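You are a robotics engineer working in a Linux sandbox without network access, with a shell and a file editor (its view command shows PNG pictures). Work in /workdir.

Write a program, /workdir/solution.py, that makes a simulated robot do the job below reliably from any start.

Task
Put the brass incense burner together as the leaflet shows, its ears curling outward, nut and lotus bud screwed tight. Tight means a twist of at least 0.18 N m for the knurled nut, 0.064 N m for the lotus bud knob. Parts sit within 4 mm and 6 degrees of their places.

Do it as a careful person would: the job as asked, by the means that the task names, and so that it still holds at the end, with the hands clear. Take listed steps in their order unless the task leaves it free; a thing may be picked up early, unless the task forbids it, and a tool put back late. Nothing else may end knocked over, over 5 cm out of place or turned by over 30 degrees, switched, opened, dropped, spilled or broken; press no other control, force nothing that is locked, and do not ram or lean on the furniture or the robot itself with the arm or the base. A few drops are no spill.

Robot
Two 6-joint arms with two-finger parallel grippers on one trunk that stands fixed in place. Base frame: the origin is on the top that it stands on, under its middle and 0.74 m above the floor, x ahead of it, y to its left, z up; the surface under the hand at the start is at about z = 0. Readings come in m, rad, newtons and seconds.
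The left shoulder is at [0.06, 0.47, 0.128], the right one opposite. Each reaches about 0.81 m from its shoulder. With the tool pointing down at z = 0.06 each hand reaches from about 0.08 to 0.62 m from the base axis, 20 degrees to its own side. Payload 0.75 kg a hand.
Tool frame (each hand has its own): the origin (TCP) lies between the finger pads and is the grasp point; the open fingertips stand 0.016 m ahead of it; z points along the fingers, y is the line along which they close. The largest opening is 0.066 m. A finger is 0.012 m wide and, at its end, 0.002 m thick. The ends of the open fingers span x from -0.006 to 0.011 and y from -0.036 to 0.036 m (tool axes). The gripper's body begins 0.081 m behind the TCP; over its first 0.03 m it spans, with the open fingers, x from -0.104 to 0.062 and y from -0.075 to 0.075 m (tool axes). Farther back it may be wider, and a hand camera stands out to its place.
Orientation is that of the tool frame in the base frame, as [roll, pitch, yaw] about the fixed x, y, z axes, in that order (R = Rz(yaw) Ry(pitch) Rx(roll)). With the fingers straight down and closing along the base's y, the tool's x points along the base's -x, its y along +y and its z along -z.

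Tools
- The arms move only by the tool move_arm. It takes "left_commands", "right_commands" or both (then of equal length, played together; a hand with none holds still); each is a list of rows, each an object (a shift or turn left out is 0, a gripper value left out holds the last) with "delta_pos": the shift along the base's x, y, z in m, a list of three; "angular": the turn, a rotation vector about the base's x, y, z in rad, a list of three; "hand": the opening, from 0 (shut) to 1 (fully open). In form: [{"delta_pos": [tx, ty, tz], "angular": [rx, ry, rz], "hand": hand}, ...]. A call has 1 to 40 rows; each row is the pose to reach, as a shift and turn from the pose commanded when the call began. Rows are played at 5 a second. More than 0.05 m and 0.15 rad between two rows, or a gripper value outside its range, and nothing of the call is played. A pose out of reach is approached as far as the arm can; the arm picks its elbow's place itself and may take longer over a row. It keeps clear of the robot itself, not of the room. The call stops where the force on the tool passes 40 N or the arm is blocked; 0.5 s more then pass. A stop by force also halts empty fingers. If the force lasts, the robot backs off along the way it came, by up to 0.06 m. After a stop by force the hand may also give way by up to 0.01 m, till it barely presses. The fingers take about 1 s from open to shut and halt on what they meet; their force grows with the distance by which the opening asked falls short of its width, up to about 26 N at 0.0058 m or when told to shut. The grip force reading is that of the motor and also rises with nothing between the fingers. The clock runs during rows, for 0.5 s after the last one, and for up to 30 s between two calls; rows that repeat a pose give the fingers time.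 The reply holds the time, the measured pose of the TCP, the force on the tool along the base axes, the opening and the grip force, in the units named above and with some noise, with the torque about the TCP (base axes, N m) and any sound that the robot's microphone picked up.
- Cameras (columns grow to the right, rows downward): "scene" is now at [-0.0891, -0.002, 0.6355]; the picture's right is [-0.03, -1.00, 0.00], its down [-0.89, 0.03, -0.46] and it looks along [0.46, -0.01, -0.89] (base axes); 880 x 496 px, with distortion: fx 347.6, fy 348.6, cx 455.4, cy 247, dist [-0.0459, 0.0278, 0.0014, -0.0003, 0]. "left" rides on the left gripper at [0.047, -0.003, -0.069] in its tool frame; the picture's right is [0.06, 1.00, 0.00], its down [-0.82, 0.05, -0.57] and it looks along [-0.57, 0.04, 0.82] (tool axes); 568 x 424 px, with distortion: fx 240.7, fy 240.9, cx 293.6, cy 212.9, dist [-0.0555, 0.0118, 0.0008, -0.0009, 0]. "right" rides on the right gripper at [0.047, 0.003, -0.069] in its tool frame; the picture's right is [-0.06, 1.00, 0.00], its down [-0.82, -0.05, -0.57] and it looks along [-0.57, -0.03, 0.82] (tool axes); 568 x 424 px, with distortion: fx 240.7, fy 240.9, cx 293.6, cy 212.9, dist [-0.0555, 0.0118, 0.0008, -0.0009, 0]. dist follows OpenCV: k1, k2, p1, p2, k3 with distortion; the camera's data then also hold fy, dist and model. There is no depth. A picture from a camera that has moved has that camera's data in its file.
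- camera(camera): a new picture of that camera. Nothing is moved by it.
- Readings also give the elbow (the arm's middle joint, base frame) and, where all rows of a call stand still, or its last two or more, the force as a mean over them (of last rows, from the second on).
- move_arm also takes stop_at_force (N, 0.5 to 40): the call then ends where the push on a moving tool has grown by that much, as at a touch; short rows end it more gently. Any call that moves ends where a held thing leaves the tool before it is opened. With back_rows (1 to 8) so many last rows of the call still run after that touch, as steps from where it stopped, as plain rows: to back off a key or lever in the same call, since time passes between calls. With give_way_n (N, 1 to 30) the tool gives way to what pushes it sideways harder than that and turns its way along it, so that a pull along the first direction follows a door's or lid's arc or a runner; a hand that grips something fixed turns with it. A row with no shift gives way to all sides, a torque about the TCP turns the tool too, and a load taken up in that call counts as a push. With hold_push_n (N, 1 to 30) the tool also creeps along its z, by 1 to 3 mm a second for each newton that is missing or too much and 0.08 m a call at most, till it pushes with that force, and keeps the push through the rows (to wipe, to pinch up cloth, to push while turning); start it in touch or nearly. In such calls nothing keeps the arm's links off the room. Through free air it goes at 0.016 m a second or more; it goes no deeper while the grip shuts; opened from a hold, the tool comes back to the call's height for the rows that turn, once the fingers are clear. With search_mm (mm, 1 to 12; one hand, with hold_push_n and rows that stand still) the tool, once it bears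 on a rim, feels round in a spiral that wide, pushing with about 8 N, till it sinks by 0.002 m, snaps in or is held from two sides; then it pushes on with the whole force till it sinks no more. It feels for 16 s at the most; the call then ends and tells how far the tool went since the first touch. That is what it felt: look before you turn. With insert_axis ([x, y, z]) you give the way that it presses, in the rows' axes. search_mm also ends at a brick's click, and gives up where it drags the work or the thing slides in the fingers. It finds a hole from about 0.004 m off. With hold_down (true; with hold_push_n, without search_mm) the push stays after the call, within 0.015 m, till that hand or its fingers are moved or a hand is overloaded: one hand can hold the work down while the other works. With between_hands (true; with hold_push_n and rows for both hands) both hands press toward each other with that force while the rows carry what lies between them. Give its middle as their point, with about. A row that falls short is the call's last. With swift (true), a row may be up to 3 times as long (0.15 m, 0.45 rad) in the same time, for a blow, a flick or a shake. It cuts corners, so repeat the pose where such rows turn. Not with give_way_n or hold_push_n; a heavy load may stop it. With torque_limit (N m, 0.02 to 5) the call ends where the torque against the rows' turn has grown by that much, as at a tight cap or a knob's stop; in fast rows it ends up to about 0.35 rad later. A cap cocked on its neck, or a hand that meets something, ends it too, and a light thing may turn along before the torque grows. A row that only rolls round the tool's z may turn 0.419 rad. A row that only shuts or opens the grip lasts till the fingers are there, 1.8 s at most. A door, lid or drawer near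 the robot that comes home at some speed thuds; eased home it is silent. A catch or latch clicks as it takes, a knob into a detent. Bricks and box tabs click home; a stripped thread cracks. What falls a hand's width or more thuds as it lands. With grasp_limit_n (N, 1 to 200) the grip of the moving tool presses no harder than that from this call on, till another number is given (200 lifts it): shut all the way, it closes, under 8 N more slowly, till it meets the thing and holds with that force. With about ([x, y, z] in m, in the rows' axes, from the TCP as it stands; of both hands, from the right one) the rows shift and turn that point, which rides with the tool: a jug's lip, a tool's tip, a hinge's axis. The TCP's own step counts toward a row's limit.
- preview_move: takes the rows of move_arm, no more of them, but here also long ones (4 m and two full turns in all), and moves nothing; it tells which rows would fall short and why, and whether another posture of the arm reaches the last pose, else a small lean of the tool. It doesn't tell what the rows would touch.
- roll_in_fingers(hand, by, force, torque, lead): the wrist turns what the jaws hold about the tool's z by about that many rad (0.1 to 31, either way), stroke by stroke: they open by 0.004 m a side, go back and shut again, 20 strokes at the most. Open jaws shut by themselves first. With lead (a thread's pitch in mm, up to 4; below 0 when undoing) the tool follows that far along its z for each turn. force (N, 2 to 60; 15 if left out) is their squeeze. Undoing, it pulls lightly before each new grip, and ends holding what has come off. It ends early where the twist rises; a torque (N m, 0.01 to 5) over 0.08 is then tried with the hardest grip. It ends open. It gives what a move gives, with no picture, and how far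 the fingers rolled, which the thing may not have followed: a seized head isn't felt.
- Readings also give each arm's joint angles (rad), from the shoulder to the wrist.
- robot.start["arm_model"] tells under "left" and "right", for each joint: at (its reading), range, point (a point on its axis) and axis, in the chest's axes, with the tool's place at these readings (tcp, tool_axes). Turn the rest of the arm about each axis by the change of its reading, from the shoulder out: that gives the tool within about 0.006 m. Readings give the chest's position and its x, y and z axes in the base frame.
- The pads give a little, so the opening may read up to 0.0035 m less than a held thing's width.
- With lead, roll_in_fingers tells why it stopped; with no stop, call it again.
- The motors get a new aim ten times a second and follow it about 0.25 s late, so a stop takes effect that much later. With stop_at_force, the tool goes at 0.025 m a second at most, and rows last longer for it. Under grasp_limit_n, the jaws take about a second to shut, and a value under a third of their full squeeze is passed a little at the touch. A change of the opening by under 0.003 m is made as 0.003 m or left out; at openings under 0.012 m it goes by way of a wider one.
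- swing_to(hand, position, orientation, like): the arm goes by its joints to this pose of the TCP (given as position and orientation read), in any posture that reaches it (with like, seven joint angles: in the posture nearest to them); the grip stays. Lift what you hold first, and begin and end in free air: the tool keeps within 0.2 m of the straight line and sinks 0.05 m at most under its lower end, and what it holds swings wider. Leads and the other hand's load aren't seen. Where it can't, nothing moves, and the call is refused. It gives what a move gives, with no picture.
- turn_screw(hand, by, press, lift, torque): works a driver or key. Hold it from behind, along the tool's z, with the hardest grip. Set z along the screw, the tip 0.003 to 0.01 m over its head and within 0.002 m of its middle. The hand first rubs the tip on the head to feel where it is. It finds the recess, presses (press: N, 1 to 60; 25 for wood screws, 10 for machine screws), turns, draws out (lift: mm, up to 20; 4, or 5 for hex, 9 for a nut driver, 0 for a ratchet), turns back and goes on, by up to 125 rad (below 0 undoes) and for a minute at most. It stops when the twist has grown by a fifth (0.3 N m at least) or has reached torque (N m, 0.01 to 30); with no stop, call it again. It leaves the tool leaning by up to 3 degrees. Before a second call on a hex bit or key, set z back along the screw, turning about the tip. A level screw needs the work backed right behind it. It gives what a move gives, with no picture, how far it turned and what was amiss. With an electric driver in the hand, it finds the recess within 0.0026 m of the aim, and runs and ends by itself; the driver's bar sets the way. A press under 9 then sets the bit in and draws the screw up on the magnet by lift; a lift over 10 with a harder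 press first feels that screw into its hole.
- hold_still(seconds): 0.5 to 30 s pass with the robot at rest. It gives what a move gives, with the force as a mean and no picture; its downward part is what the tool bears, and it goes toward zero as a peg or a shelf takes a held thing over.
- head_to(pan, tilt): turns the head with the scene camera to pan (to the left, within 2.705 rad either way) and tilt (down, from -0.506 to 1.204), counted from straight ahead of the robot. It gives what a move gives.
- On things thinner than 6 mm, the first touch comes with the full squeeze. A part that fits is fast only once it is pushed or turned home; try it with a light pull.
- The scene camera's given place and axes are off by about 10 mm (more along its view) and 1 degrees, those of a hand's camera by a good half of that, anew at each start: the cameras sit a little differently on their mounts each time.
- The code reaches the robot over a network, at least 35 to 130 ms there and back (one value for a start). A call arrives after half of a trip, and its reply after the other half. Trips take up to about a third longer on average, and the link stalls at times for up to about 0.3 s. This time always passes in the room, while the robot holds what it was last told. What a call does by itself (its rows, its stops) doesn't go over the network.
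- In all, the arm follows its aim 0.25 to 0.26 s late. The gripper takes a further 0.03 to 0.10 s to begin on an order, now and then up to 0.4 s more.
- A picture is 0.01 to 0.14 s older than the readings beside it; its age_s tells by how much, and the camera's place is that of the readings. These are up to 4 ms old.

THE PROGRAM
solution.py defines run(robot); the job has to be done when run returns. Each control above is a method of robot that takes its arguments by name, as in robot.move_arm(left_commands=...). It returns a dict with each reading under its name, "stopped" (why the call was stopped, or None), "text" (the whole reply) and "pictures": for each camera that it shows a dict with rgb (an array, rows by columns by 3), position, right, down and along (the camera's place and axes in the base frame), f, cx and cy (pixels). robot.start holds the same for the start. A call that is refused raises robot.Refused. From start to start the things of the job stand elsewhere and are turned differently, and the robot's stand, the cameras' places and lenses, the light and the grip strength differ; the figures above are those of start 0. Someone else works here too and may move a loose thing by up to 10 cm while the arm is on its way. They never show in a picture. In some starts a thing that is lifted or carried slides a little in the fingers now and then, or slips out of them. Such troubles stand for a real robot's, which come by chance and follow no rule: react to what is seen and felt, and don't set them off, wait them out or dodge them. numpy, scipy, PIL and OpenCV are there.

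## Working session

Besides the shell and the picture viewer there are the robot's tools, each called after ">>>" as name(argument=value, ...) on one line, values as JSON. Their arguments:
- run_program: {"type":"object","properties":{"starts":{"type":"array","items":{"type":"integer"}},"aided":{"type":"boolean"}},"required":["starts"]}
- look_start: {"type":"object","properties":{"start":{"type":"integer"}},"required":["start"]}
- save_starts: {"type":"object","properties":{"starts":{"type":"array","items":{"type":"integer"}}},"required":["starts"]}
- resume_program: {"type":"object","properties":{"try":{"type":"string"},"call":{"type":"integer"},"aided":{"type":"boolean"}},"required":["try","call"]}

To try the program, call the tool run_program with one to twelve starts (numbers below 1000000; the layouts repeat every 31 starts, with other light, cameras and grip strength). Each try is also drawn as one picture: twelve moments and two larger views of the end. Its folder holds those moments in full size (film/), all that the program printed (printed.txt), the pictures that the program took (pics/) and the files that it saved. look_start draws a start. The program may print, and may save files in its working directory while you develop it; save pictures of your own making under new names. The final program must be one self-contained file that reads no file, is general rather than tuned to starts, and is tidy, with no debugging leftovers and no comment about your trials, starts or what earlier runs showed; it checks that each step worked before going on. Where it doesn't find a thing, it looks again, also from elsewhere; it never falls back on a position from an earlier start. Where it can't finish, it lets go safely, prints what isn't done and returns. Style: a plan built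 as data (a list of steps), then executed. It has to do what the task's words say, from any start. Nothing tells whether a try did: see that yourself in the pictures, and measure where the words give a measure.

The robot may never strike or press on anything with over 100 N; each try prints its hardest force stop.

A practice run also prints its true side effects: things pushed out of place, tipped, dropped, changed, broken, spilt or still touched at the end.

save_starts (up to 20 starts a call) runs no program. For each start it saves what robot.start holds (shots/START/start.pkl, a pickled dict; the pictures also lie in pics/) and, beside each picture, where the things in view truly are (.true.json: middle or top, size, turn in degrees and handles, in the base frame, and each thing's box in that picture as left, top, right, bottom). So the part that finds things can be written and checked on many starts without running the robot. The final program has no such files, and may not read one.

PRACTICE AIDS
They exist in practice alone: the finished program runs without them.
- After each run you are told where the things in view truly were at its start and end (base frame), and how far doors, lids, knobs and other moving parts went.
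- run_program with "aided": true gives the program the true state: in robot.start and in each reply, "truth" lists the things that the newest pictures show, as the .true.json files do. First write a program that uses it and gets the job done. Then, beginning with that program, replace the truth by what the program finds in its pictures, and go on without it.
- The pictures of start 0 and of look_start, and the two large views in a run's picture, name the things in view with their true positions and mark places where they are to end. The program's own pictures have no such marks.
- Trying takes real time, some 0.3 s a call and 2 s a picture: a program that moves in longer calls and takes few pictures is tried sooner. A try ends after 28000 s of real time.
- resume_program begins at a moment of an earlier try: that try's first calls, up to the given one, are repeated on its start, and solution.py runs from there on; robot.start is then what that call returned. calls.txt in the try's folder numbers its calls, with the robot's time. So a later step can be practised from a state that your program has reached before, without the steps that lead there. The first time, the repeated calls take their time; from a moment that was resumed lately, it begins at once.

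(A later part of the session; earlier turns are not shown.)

>>> run_program(starts=[192,200,203,204,205,206,207,208,209,210,211,212], aided=false)

```text
start 192: the program ran to its end; ended at 1034 s after 658 calls; force stops 1, the hardest at 40 N; side effects: none; picture: runs/038_start192/film.png
truly, at the start (base frame, m): burner foot middle [0.184, -0.092, 0.04], turned -97.0 degrees; burner stem middle [0.319, -0.001, 0.018], turned -53.0 degrees; burner bowl middle [0.156, 0.183, 0.028], turned 1.0 degrees; burner ear middle [0.345, 0.338, 0.05], turned -57.0 degrees; burner ear middle [0.304, 0.405, 0.05], turned 123.0 degrees; burner neck middle [0.453, -0.315, 0.014], turned -162.0 degrees; copper ash cup middle [0.253, -0.248, 0.018], turned 34.0 degrees; burner lid middle [0.328, 0.152, 0.037], turned -44.0 degrees; knurled nut middle [0.288, -0.354, 0.013], turned -115.0 degrees; lotus bud knob middle [0.45, -0.118, 0.013], turned 58.0 degrees; leaflet middle [0.623, 0.002, 0.133], turned -99.0 degrees; ear stand middle [0.324, 0.372, 0.014], turned -57.0 degrees
truly, at the end (base frame, m): burner foot middle [0.191, -0.049, 0.04], turned -96.0 degrees; burner bowl middle [0.19, -0.049, 0.088], turned 36.0 degrees; burner ear middle [0.259, 0.0, 0.122], turned 36.0 degrees; burner ear middle [0.123, -0.098, 0.122], turned -144.0 degrees; burner neck middle [0.191, -0.048, 0.123], turned -85.0 degrees; burner lid middle [0.192, -0.047, 0.156], turned 104.0 degrees; lotus bud knob middle [0.192, -0.047, 0.203], turned -87.0 degrees; ear stand middle [0.326, 0.372, 0.014], turned -56.0 degrees
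The burner is put together, with nut and bud tight.

start 200: the program ran to its end; ended at 1167 s after 773 calls; force stops 0; side effects: none; picture: runs/038_start200/film.png
truly, at the start (base frame, m): burner foot middle [0.128, 0.046, 0.04], turned 93.0 degrees; burner stem middle [0.248, 0.135, 0.018], turned -80.0 degrees; burner bowl middle [0.237, -0.143, 0.028], turned -117.0 degrees; burner ear middle [0.304, -0.375, 0.05], turned 74.0 degrees; burner ear middle [0.282, -0.45, 0.05], turned -106.0 degrees; burner neck middle [0.036, 0.225, 0.014], turned -75.0 degrees; copper ash cup middle [0.209, 0.403, 0.018], turned 73.0 degrees; burner lid middle [-0.068, -0.227, 0.037], turned 62.0 degrees; knurled nut middle [0.079, 0.335, 0.013], turned 170.0 degrees; lotus bud knob middle [0.249, 0.047, 0.013], turned -95.0 degrees
truly, at the end (base frame, m): burner foot middle [0.158, -0.018, 0.04], turned 83.0 degrees; burner bowl middle [0.158, -0.018, 0.088], turned -70.0 degrees; burner ear middle [0.13, 0.061, 0.122], turned 110.0 degrees; burner ear middle [0.186, -0.097, 0.122], turned -70.0 degrees; burner neck middle [0.158, -0.017, 0.123], turned -77.0 degrees; copper ash cup middle [0.158, -0.017, 0.133], turned 92.0 degrees; burner lid middle [0.159, -0.018, 0.156], turned 33.0 degrees; lotus bud knob middle [0.159, -0.018, 0.203], turned 115.0 degrees; ear stand middle [0.292, -0.414, 0.014], turned 72.0 degrees
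The burner is put together, with nut and bud tight.

start 203: the program ran to its end; ended at 919 s after 619 calls; force stops 0; side effects: none; picture: runs/038_start203/film.png
truly, at the start (base frame, m): burner foot middle [0.321, 0.061, 0.04], turned -138.0 degrees; burner stem middle [0.101, -0.073, 0.018], turned -123.0 degrees; burner bowl middle [0.126, 0.269, 0.028], turned -29.0 degrees; burner ear middle [0.335, 0.384, 0.05], turned -90.0 degrees; burner ear middle [0.335, 0.462, 0.05], turned 90.0 degrees; burner neck middle [0.371, -0.141, 0.014], turned -38.0 degrees; copper ash cup middle [0.207, -0.192, 0.018], turned 60.0 degrees; burner lid middle [0.393, 0.231, 0.037], turned -130.0 degrees; knurled nut middle [0.292, -0.382, 0.013], turned 152.0 degrees; lotus bud knob middle [0.098, 0.066, 0.013], turned -54.0 degrees; ear stand middle [0.335, 0.423, 0.014], turned -90.0 degrees; leaflet middle [0.626, -0.008, 0.133], turned -93.0 degrees
truly, at the end (base frame, m): burner foot middle [0.312, 0.073, 0.04], turned -136.0 degrees; burner bowl middle [0.312, 0.073, 0.088], turned 27.0 degrees; burner ear middle [0.387, 0.112, 0.122], turned 27.0 degrees; burner ear middle [0.238, 0.035, 0.122], turned -153.0 degrees; burner neck middle [0.312, 0.074, 0.123], turned 52.0 degrees; burner lid middle [0.313, 0.075, 0.156], turned 103.0 degrees; lotus bud knob middle [0.313, 0.075, 0.203], turned -160.0 degrees; ear stand middle [0.335, 0.422, 0.014], turned -90.0 degrees
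The burner is put together, with nut and bud tight.

start 204: the program ran to its end; ended at 955 s after 635 calls; force stops 0; side effects: none; picture: runs/038_start204/film.png
truly, at the start (base frame, m): burner foot middle [0.25, 0.107, 0.04], turned -56.0 degrees; burner stem middle [0.206, -0.069, 0.018], turned -27.0 degrees; burner bowl middle [-0.005, 0.196, 0.028], turned -105.0 degrees; burner ear middle [0.298, 0.438, 0.05], turned -84.0 degrees; burner ear middle [0.291, 0.516, 0.05], turned 96.0 degrees; burner neck middle [0.358, -0.209, 0.014], turned -28.0 degrees; copper ash cup middle [0.186, -0.286, 0.018], turned -19.0 degrees; burner lid middle [0.406, 0.255, 0.037], turned 115.0 degrees; knurled nut middle [0.094, -0.019, 0.013], turned -54.0 degrees; lotus bud knob middle [0.298, 0.265, 0.013], turned -171.0 degrees; ear stand middle [0.294, 0.477, 0.014], turned -84.0 degrees
truly, at the end (base frame, m): burner foot middle [0.243, 0.108, 0.04], turned -62.0 degrees; burner bowl middle [0.243, 0.108, 0.088], turned -150.0 degrees; burner ear middle [0.316, 0.149, 0.122], turned 30.0 degrees; burner ear middle [0.17, 0.067, 0.122], turned -150.0 degrees; burner neck middle [0.244, 0.107, 0.123], turned 69.0 degrees; burner lid middle [0.245, 0.106, 0.156], turned -3.0 degrees; lotus bud knob middle [0.245, 0.106, 0.203], turned 144.0 degrees; ear stand middle [0.295, 0.476, 0.014], turned -84.0 degrees; leaflet middle [0.593, 0.155, 0.133], turned -84.0 degrees
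The burner is put together, with nut and bud tight.

start 205: the program ran to its end; ended at 915 s after 585 calls; force stops 0; side effects: none; picture: runs/038_start205/film.png
truly, at the start (base frame, m): burner foot middle [0.272, 0.042, 0.04], turned -91.0 degrees; burner stem middle [0.102, 0.091, 0.018], turned -57.0 degrees; burner bowl middle [0.414, 0.224, 0.028], turned -148.0 degrees; burner ear middle [0.167, 0.334, 0.05], turned -111.0 degrees; burner ear middle [0.196, 0.407, 0.05], turned 69.0 degrees; burner neck middle [0.432, -0.184, 0.014], turned 167.0 degrees; copper ash cup middle [0.086, -0.261, 0.018], turned -175.0 degrees; burner lid middle [0.35, 0.412, 0.037], turned 12.0 degrees; knurled nut middle [0.242, -0.073, 0.013], turned -31.0 degrees; lotus bud knob middle [0.195, 0.152, 0.013], turned -100.0 degrees; ear stand middle [0.182, 0.371, 0.014], turned -111.0 degrees; leaflet middle [0.652, 0.057, 0.133], turned -87.0 degrees
truly, at the end (base frame, m): burner foot middle [0.272, 0.042, 0.04], turned -91.0 degrees; burner bowl middle [0.272, 0.041, 0.088], turned -161.0 degrees; burner ear middle [0.351, 0.068, 0.122], turned 19.0 degrees; burner ear middle [0.192, 0.014, 0.122], turned -161.0 degrees; burner neck middle [0.272, 0.041, 0.123], turned -149.0 degrees; burner lid middle [0.273, 0.04, 0.156], turned 163.0 degrees; lotus bud knob middle [0.273, 0.04, 0.203], turned 114.0 degrees; ear stand middle [0.183, 0.368, 0.014], turned -111.0 degrees
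The burner is put together, with nut and bud tight.

start 206: the program ran to its end; ended at 1205 s after 758 calls; force stops 0; side effects: none; picture: runs/038_start206/film.png
truly, at the start (base frame, m): burner foot middle [0.145, 0.008, 0.04], turned 172.0 degrees; burner stem middle [0.285, -0.056, 0.018], turned -154.0 degrees; burner bowl middle [0.006, 0.208, 0.028], turned 26.0 degrees; burner ear middle [0.295, 0.32, 0.05], turned -112.0 degrees; burner ear middle [0.325, 0.392, 0.05], turned 68.0 degrees; burner neck middle [0.205, -0.198, 0.014], turned -109.0 degrees; copper ash cup middle [0.36, -0.373, 0.018], turned 57.0 degrees; burner lid middle [0.311, 0.119, 0.037], turned -75.0 degrees; knurled nut middle [0.336, -0.173, 0.013], turned -155.0 degrees; lotus bud knob middle [0.324, 0.026, 0.013], turned 19.0 degrees; leaflet middle [0.542, 0.066, 0.133], turned -107.0 degrees; ear stand middle [0.31, 0.356, 0.014], turned -112.0 degrees
truly, at the end (base frame, m): burner foot middle [0.171, 0.024, 0.04], turned 168.0 degrees; burner bowl middle [0.171, 0.024, 0.088], turned 70.0 degrees; burner ear middle [0.2, 0.103, 0.122], turned 70.0 degrees; burner ear middle [0.142, -0.055, 0.122], turned -110.0 degrees; burner neck middle [0.17, 0.025, 0.123], turned 165.0 degrees; burner lid middle [0.169, 0.024, 0.156], turned 19.0 degrees; lotus bud knob middle [0.169, 0.024, 0.203], turned 54.0 degrees; ear stand middle [0.31, 0.356, 0.014], turned -110.0 degrees
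The burner is put together, with nut and bud tight.

start 207: the program ran to its end; ended at 1095 s after 646 calls; force stops 1, the hardest at 40 N; side effects: none; picture: runs/038_start207/film.png
truly, at the start (base frame, m): burner foot middle [0.147, 0.104, 0.04], turned -72.0 degrees; burner stem middle [0.165, -0.137, 0.018], turned -155.0 degrees; burner bowl middle [0.316, -0.073, 0.028], turned -14.0 degrees; burner ear middle [0.267, -0.325, 0.05], turned 68.0 degrees; burner ear middle [0.236, -0.397, 0.05], turned -112.0 degrees; burner neck middle [0.077, 0.307, 0.014], turned -20.0 degrees; copper ash cup middle [0.226, 0.409, 0.018], turned -105.0 degrees; burner lid middle [-0.003, -0.192, 0.037], turned -31.0 degrees; knurled nut middle [0.416, 0.238, 0.013], turned 27.0 degrees; lotus bud knob middle [0.306, 0.057, 0.013], turned -69.0 degrees; ear stand middle [0.252, -0.361, 0.014], turned 68.0 degrees
truly, at the end (base frame, m): burner foot middle [0.165, 0.048, 0.04], turned -82.0 degrees; burner bowl middle [0.166, 0.049, 0.088], turned -35.0 degrees; burner ear middle [0.098, 0.098, 0.122], turned 145.0 degrees; burner ear middle [0.234, 0.0, 0.122], turned -35.0 degrees; burner neck middle [0.166, 0.048, 0.123], turned 34.0 degrees; burner lid middle [0.167, 0.046, 0.156], turned -177.0 degrees; lotus bud knob middle [0.167, 0.046, 0.203], turned -95.0 degrees; ear stand middle [0.254, -0.361, 0.014], turned 67.0 degrees
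The burner is put together, with nut and bud tight.

start 208: the program ran to its end; ended at 1042 s after 649 calls; force stops 4, the hardest at 52 N; side effects: none; picture: runs/038_start208/film.png
truly, at the start (base frame, m): burner foot middle [0.273, -0.109, 0.04], turned 173.0 degrees; burner stem middle [0.154, -0.122, 0.018], turned 1.0 degrees; burner bowl middle [0.351, 0.142, 0.028], turned -115.0 degrees; burner ear middle [0.218, 0.287, 0.05], turned -95.0 degrees; burner ear middle [0.226, 0.365, 0.05], turned 85.0 degrees; burner neck middle [0.27, -0.418, 0.014], turned -177.0 degrees; copper ash cup middle [0.097, -0.287, 0.018], turned 145.0 degrees; burner lid middle [0.449, -0.25, 0.037], turned 47.0 degrees; knurled nut middle [0.283, -0.257, 0.013], turned 157.0 degrees; lotus bud knob middle [0.178, 0.15, 0.013], turned 21.0 degrees; leaflet middle [0.636, -0.057, 0.133], turned -93.0 degrees; ear stand middle [0.222, 0.326, 0.014], turned -95.0 degrees
truly, at the end (base frame, m): burner foot middle [0.185, 0.016, 0.04], turned -179.0 degrees; burner bowl middle [0.185, 0.016, 0.088], turned -145.0 degrees; burner ear middle [0.253, 0.064, 0.122], turned 35.0 degrees; burner ear middle [0.115, -0.031, 0.122], turned -145.0 degrees; burner neck middle [0.398, 0.002, 0.014], turned -148.0 degrees; copper ash cup middle [0.097, -0.287, 0.018], turned 145.0 degrees; burner lid middle [0.449, -0.25, 0.037], turned 47.0 degrees; knurled nut middle [0.185, 0.016, 0.083], turned -102.0 degrees; lotus bud knob middle [-0.005, 0.175, 0.021], turned -159.0 degrees; ear stand middle [0.222, 0.327, 0.014], turned -95.0 degrees
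Stopped: the foot is not where it was. Not done: neck, cup, lid, bud.

start 209: the program ran to its end; ended at 971 s after 629 calls; force stops 0; side effects: none; picture: runs/038_start209/film.png
truly, at the start (base frame, m): burner foot middle [0.282, 0.13, 0.04], turned 7.0 degrees; burner stem middle [0.121, 0.246, 0.018], turned 78.0 degrees; burner bowl middle [-0.001, -0.271, 0.028], turned -45.0 degrees; burner ear middle [0.211, -0.317, 0.05], turned 120.0 degrees; burner ear middle [0.249, -0.385, 0.05], turned -60.0 degrees; burner neck middle [-0.002, 0.251, 0.014], turned -73.0 degrees; copper ash cup middle [0.285, 0.442, 0.018], turned 85.0 degrees; burner lid middle [-0.046, -0.111, 0.037], turned -179.0 degrees; knurled nut middle [0.258, 0.28, 0.013], turned -169.0 degrees; lotus bud knob middle [0.236, -0.062, 0.013], turned 179.0 degrees; ear stand middle [0.23, -0.351, 0.014], turned 120.0 degrees
truly, at the end (base frame, m): burner foot middle [0.231, 0.058, 0.04], turned 10.0 degrees; burner bowl middle [0.23, 0.058, 0.088], turned 96.0 degrees; burner ear middle [0.223, 0.141, 0.122], turned 96.0 degrees; burner ear middle [0.238, -0.025, 0.122], turned -84.0 degrees; burner neck middle [0.23, 0.057, 0.123], turned -18.0 degrees; burner lid middle [0.231, 0.056, 0.156], turned 38.0 degrees; lotus bud knob middle [0.231, 0.056, 0.203], turned -135.0 degrees; ear stand middle [0.224, -0.352, 0.014], turned 116.0 degrees
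The burner is put together, with nut and bud tight.

start 210: the program ran to its end; ended at 944 s after 634 calls; force stops 1, the hardest at 40 N; side effects: none; picture: runs/038_start210/film.png
truly, at the start (base frame, m): burner foot middle [0.204, 0.022, 0.04], turned -97.0 degrees; burner stem middle [0.381, -0.131, 0.018], turned 28.0 degrees; burner bowl middle [0.414, 0.363, 0.028], turned 39.0 degrees; burner ear middle [0.201, 0.422, 0.05], turned -107.0 degrees; burner ear middle [0.225, 0.497, 0.05], turned 73.0 degrees; burner neck middle [0.112, -0.307, 0.014], turned 142.0 degrees; copper ash cup middle [0.283, -0.277, 0.018], turned -81.0 degrees; burner lid middle [0.252, 0.284, 0.037], turned 80.0 degrees; knurled nut middle [0.24, 0.164, 0.013], turned 116.0 degrees; lotus bud knob middle [0.337, 0.1, 0.013], turned 89.0 degrees; ear stand middle [0.213, 0.459, 0.014], turned -107.0 degrees
truly, at the end (base frame, m): burner foot middle [0.204, 0.023, 0.04], turned -97.0 degrees; burner bowl middle [0.204, 0.022, 0.088], turned 42.0 degrees; burner ear middle [0.267, 0.077, 0.122], turned 42.0 degrees; burner ear middle [0.141, -0.033, 0.122], turned -138.0 degrees; burner neck middle [0.203, 0.023, 0.123], turned 49.0 degrees; burner lid middle [0.202, 0.025, 0.156], turned -72.0 degrees; lotus bud knob middle [0.202, 0.025, 0.203], turned 143.0 degrees; ear stand middle [0.218, 0.459, 0.014], turned -107.0 degrees
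The burner is put together, with nut and bud tight.

start 211: the program ran to its end; ended at 1008 s after 672 calls; force stops 0; side effects: none; picture: runs/038_start211/film.png
truly, at the start (base frame, m): burner foot middle [0.152, -0.016, 0.04], turned -34.0 degrees; burner stem middle [0.157, -0.28, 0.018], turned -100.0 degrees; burner bowl middle [0.25, 0.181, 0.028], turned 171.0 degrees; burner ear middle [0.181, 0.332, 0.05], turned -122.0 degrees; burner ear middle [0.223, 0.397, 0.05], turned 58.0 degrees; burner neck middle [0.364, -0.19, 0.014], turned 170.0 degrees; copper ash cup middle [0.425, -0.371, 0.018], turned -86.0 degrees; burner lid middle [0.409, 0.161, 0.037], turned 128.0 degrees; knurled nut middle [0.18, -0.173, 0.013], turned -159.0 degrees; lotus bud knob middle [0.31, -0.296, 0.013], turned 30.0 degrees; ear stand middle [0.202, 0.364, 0.014], turned -122.0 degrees; leaflet middle [0.581, -0.08, 0.133], turned -90.0 degrees
truly, at the end (base frame, m): burner foot middle [0.152, -0.016, 0.04], turned -35.0 degrees; burner bowl middle [0.152, -0.016, 0.088], turned 65.0 degrees; burner ear middle [0.188, 0.06, 0.122], turned 65.0 degrees; burner ear middle [0.117, -0.092, 0.122], turned -115.0 degrees; burner neck middle [0.152, -0.015, 0.123], turned -176.0 degrees; burner lid middle [0.152, -0.014, 0.156], turned -69.0 degrees; lotus bud knob middle [0.152, -0.014, 0.203], turned -19.0 degrees; ear stand middle [0.201, 0.363, 0.014], turned -122.0 degrees
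The burner is put together, with nut and bud tight.

start 212: the program ran to its end; ended at 953 s after 620 calls; force stops 0; side effects: none; picture: runs/038_start212/film.png
truly, at the start (base frame, m): burner foot middle [0.243, 0.058, 0.04], turned 179.0 degrees; burner stem middle [0.165, 0.214, 0.018], turned 98.0 degrees; burner bowl middle [0.057, -0.153, 0.028], turned 30.0 degrees; burner ear middle [0.236, -0.261, 0.05], turned 96.0 degrees; burner ear middle [0.243, -0.338, 0.05], turned -84.0 degrees; burner neck middle [0.033, 0.165, 0.014], turned 147.0 degrees; copper ash cup middle [0.224, 0.42, 0.018], turned 135.0 degrees; burner lid middle [0.314, -0.124, 0.037], turned -129.0 degrees; knurled nut middle [0.221, 0.287, 0.013], turned -72.0 degrees; lotus bud knob middle [0.204, -0.07, 0.013], turned 107.0 degrees; ear stand middle [0.239, -0.299, 0.014], turned 96.0 degrees
truly, at the end (base frame, m): burner foot middle [0.24, 0.059, 0.04], turned 175.0 degrees; burner bowl middle [0.239, 0.059, 0.088], turned -83.0 degrees; burner ear middle [0.23, 0.142, 0.122], turned 97.0 degrees; burner ear middle [0.249, -0.024, 0.122], turned -83.0 degrees; burner neck middle [0.24, 0.059, 0.123], turned 145.0 degrees; burner lid middle [0.241, 0.059, 0.156], turned 126.0 degrees; lotus bud knob middle [0.241, 0.059, 0.203], turned -83.0 degrees; ear stand middle [0.242, -0.298, 0.014], turned 95.0 degrees
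The burner is put together, with nut and bud tight.
```

```bash
cd /workdir; ls runs/038_start208 | head; ls runs/038_start208/pics | wc -l; grep -n -i -E "stopp|force|left the|thud|refus" runs/038_start208/calls.txt | cut -c1-260 | tail -40; cat tools/tp.py
```

```text
calls.txt
film
film.png
pics
printed.txt
solution.py
318
# tp.py rundir name ... -> /tmp/o.png (pictures of a tidy run)
import sys,cv2,numpy as np,glob
d=glob.glob('/workdir/runs/'+sys.argv[1]+'*')[0]; ims=[]
for n in sys.argv[2:]:
    f=glob.glob(d+'/pics/%03d_*.png'%int(n))[0]; im=cv2.imread(f)
    im=im if 'scene' in f else im[::-1,::-1]
    im=cv2.resize(im,(480,358)).copy(); cv2.putText(im,f.split('/')[-1][:-4],(5,20),0,.6,(255,255,255),2); ims.append(im)
while len(ims)%3: ims.append(ims[0]*0)
cv2.imwrite('/tmp/o.png',np.vstack([np.hstack(ims[i:i+3]) for i in range(0,len(ims),3)]))
```

View /workdir/runs/038_start208/film.png

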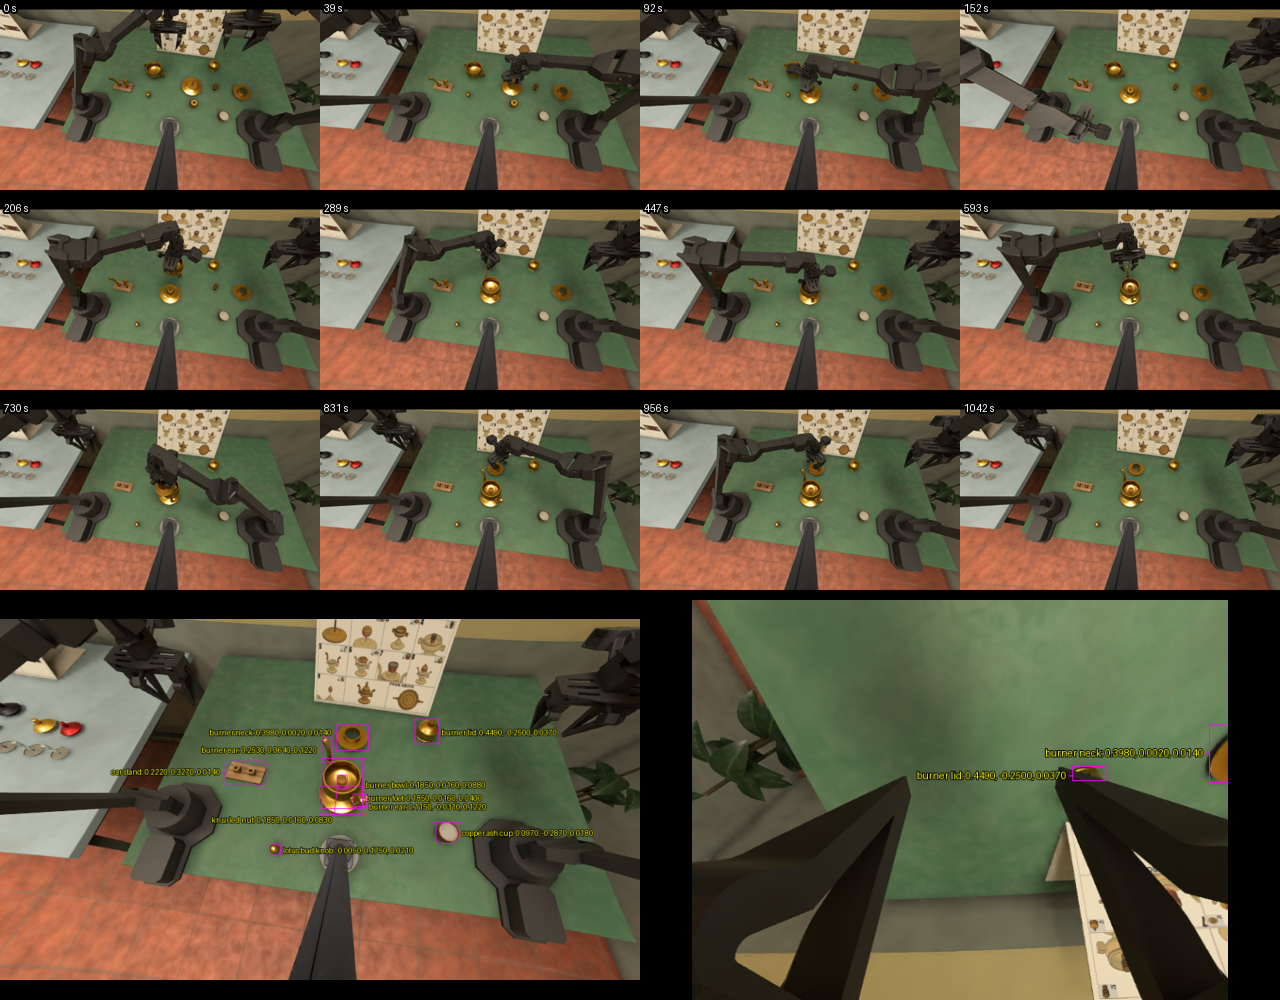

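```bash
cd /workdir; sed -n 1,3p runs/038_start208/calls.txt | cut -c1-200; awk 'NR>=440' runs/038_start208/calls.txt | cut -c1-110 | awk '{printf "%s | ", $0} NR%3==0{print ""}' | cut -c1-300; ls runs/038_start208/pics | grep png | tail -70 | tr '\n' ' '
```

```text
1 0.8 s swing_to
2 0.9 s camera
3 6.1 s move_arm
440 664.0 s move_arm | 441 665.0 s move_arm | 442 666.2 s move_arm | 
443 667.2 s move_arm | 444 668.1 s move_arm | 445 669.1 s move_arm | 
446 670.1 s move_arm | 447 671.1 s move_arm | 448 671.2 s camera | 
449 672.8 s move_arm | 450 673.8 s move_arm | 451 674.9 s move_arm | 
452 675.9 s move_arm | 453 677.3 s move_arm | 454 678.2 s move_arm | 
455 679.4 s move_arm | 456 680.4 s move_arm | 457 681.4 s move_arm | 
458 682.4 s move_arm | 459 683.0 s camera | 460 685.1 s move_arm | 
461 686.1 s move_arm | 462 687.2 s move_arm | 463 688.2 s move_arm | 
464 689.5 s move_arm | 465 691.1 s move_arm | 466 692.1 s move_arm | 
467 693.1 s move_arm | 468 694.1 s move_arm | 469 695.1 s move_arm | 
470 696.0 s move_arm | 471 696.1 s camera | 472 698.0 s move_arm | 
473 699.0 s move_arm | 474 699.8 s swing_to | 475 700.7 s move_arm | 
476 701.7 s move_arm | 477 703.0 s swing_to | 478 708.5 s move_arm | 
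479 709.8 s swing_to | 480 710.8 s move_arm | 481 711.8 s move_arm | 
482 712.5 s swing_to | 483 713.5 s move_arm | 484 714.5 s move_arm | 
485 715.5 s swing_to | 486 725.4 s move_arm | 487 726.5 s swing_to | 
488 727.4 s move_arm | 489 728.4 s move_arm | 490 729.2 s swing_to | 
491 730.2 s move_arm | 492 731.2 s move_arm | 493 732.6 s swing_to | 
494 733.6 s move_arm | 495 734.5 s move_arm | 496 735.3 s swing_to | 
497 736.3 s move_arm | 498 737.3 s move_arm | 499 738.3 s swing_to | 
500 750.8 s move_arm | 501 753.0 s move_arm | 502 753.0 s camera | 
503 754.3 s move_arm | 504 755.3 s move_arm | 505 756.3 s move_arm | 
506 757.3 s move_arm | 507 758.5 s move_arm | 508 759.4 s move_arm | 
509 760.6 s move_arm | 510 761.6 s move_arm | 511 763.2 s move_arm | 
512 763.2 s camera | 513 763.7 s camera | 514 765.9 s move_arm | 
515 766.0 s camera | 516 767.5 s move_arm | 517 768.9 s move_arm | 
518 770.1 s move_arm | 519 770.2 s camera | 520 771.5 s move_arm | 
521 771.5 s camera | 522 773.3 s move_arm | 523 774.3 s move_arm | 
524 774.4 s camera | 525 776.2 s move_arm | 526 778.1 s move_arm | 
527 778.2 s camera | 528 783.0 s move_arm | 529 783.1 s camera | 
530 785.1 s move_arm | 531 786.1 s move_arm | 532 786.9 s swing_to | 
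533 787.8 s move_arm | 534 790.2 s move_arm | 535 791.0 s swing_to | 
536 795.6 s move_arm | 537 795.6 s camera | 538 819.9 s move_arm | 
539 819.9 s camera | 540 821.4 s move_arm | 541 822.4 s move_arm | 
542 823.6 s move_arm | 543 824.8 s move_arm | 544 826.0 s move_arm | 
545 826.9 s move_arm | 546 828.1 s move_arm | 547 829.1 s move_arm | 
548 830.7 s move_arm | 549 830.7 s camera | 550 831.2 s camera | 
551 836.1 s move_arm | 552 840.8 s move_arm | 553 840.9 s camera | 
554 842.2 s move_arm | 555 842.3 s camera | 556 843.6 s move_arm | 
557 843.7 s camera | 558 845.2 s move_arm | 559 845.3 s camera | 
560 847.5 s move_arm | 561 849.3 s move_arm | 562 849.4 s camera | 
563 856.0 s move_arm | 564 856.1 s camera | 565 858.2 s move_arm | 
566 860.6 s move_arm | 567 861.4 s swing_to | 568 862.4 s move_arm | 
569 863.3 s move_arm | 570 864.1 s swing_to | 571 870.3 s move_arm | 
572 870.4 s camera | 573 880.1 s move_arm | 574 880.2 s camera | 
575 882.4 s move_arm | 576 884.8 s move_arm | 577 885.6 s swing_to | 
578 886.6 s move_arm | 579 887.5 s move_arm | 580 888.3 s swing_to | 
581 894.5 s move_arm | 582 894.6 s camera | 583 904.6 s move_arm | 
584 904.7 s camera | 585 906.9 s move_arm | 586 909.2 s move_arm | 
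587 910.0 s swing_to | 588 911.0 s move_arm | 589 912.0 s move_arm | 
590 912.8 s swing_to | 591 919.0 s move_arm | 592 919.0 s camera | 
593 943.3 s move_arm | 594 943.3 s camera | 595 945.0 s move_arm | 
596 946.0 s move_arm | 597 947.0 s move_arm | 598 948.0 s move_arm | 
599 949.4 s move_arm | 600 950.5 s move_arm | 601 951.5 s move_arm | 
602 952.7 s move_arm | 603 953.7 s move_arm | 604 955.3 s move_arm | 
605 955.3 s camera | 606 955.9 s camera | 607 957.0 s move_arm | 
608 957.1 s camera | 609 958.4 s move_arm | 610 958.4 s camera | 
611 959.9 s move_arm | 612 960.0 s camera | 613 961.7 s move_arm | 
614 961.8 s camera | 615 963.9 s move_arm | 616 965.6 s move_arm | 
617 965.7 s camera | 618 972.5 s move_arm | 619 972.6 s camera | 
620 974.8 s move_arm | 621 977.1 s move_arm | 622 978.0 s swing_to | 
623 978.9 s move_arm | 624 979.9 s move_arm | 625 980.7 s swing_to | 
626 986.9 s move_arm | 627 987.0 s camera | 628 995.2 s move_arm | 
629 995.2 s camera | 630 997.5 s move_arm | 631 999.9 s move_arm | 
632 1000.7 s swing_to | 633 1001.6 s move_arm | 634 1002.6 s move_arm | 
635 1003.4 s swing_to | 636 1025.0 s move_arm | 637 1025.1 s camera | 
638 1026.6 s move_arm | 639 1027.8 s move_arm | 640 1028.8 s move_arm | 
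641 1030.0 s move_arm | 642 1031.0 s move_arm | 643 1032.2 s move_arm | 
644 1033.1 s move_arm | 645 1034.3 s move_arm | 646 1035.3 s move_arm | 
647 1036.9 s move_arm | 648 1036.9 s camera | 649 1042.2 s move_arm | 
371_left.png 372_left.png 373_left.png 374_scene.png 376_left.png 378_left.png 380_left.png 382_left.png 387_left.png 388_left.png 390_left.png 395_left.png 396_right.png 400_left.png 401_right.png 408_left.png 409_right.png 414_right.png 416_scene.png 419_right.png 421_right.png 423_right.png 425_right.png 428_right.png 430_right.png 433_right.png 438_right.png 451_right.png 463_right.png 476_right.png 487_right.png 498_right.png 511_right.png 543_right.png 553_right.png 554_scene.png 556_right.png 560_right.png 562_right.png 565_right.png 568_right.png 570_right.png 578_scene.png 580_right.png 590_right.png 591_scene.png 594_left.png 596_left.png 598_left.png 600_left.png 603_left.png 605_left.png 613_scene.png 615_left.png 623_scene.png 625_left.png 633_scene.png 635_left.png 646_left.png 647_scene.png 649_left.png 651_left.png 653_left.png 655_left.png 658_left.png 660_left.png 668_scene.png 670_left.png 678_left.png 689_left.png 
```

```bash
cd /workdir; python tools/tp.py 038_start208 421 430 433 438 451 463 476 487 498 511 543 553; cp /tmp/o.png /tmp/o1.png; python tools/tp.py 038_start208 554 570 578 580 590 603 605 613 615 625 660 678; cp /tmp/o.png /tmp/o2.png
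```

```text
(no output)
```

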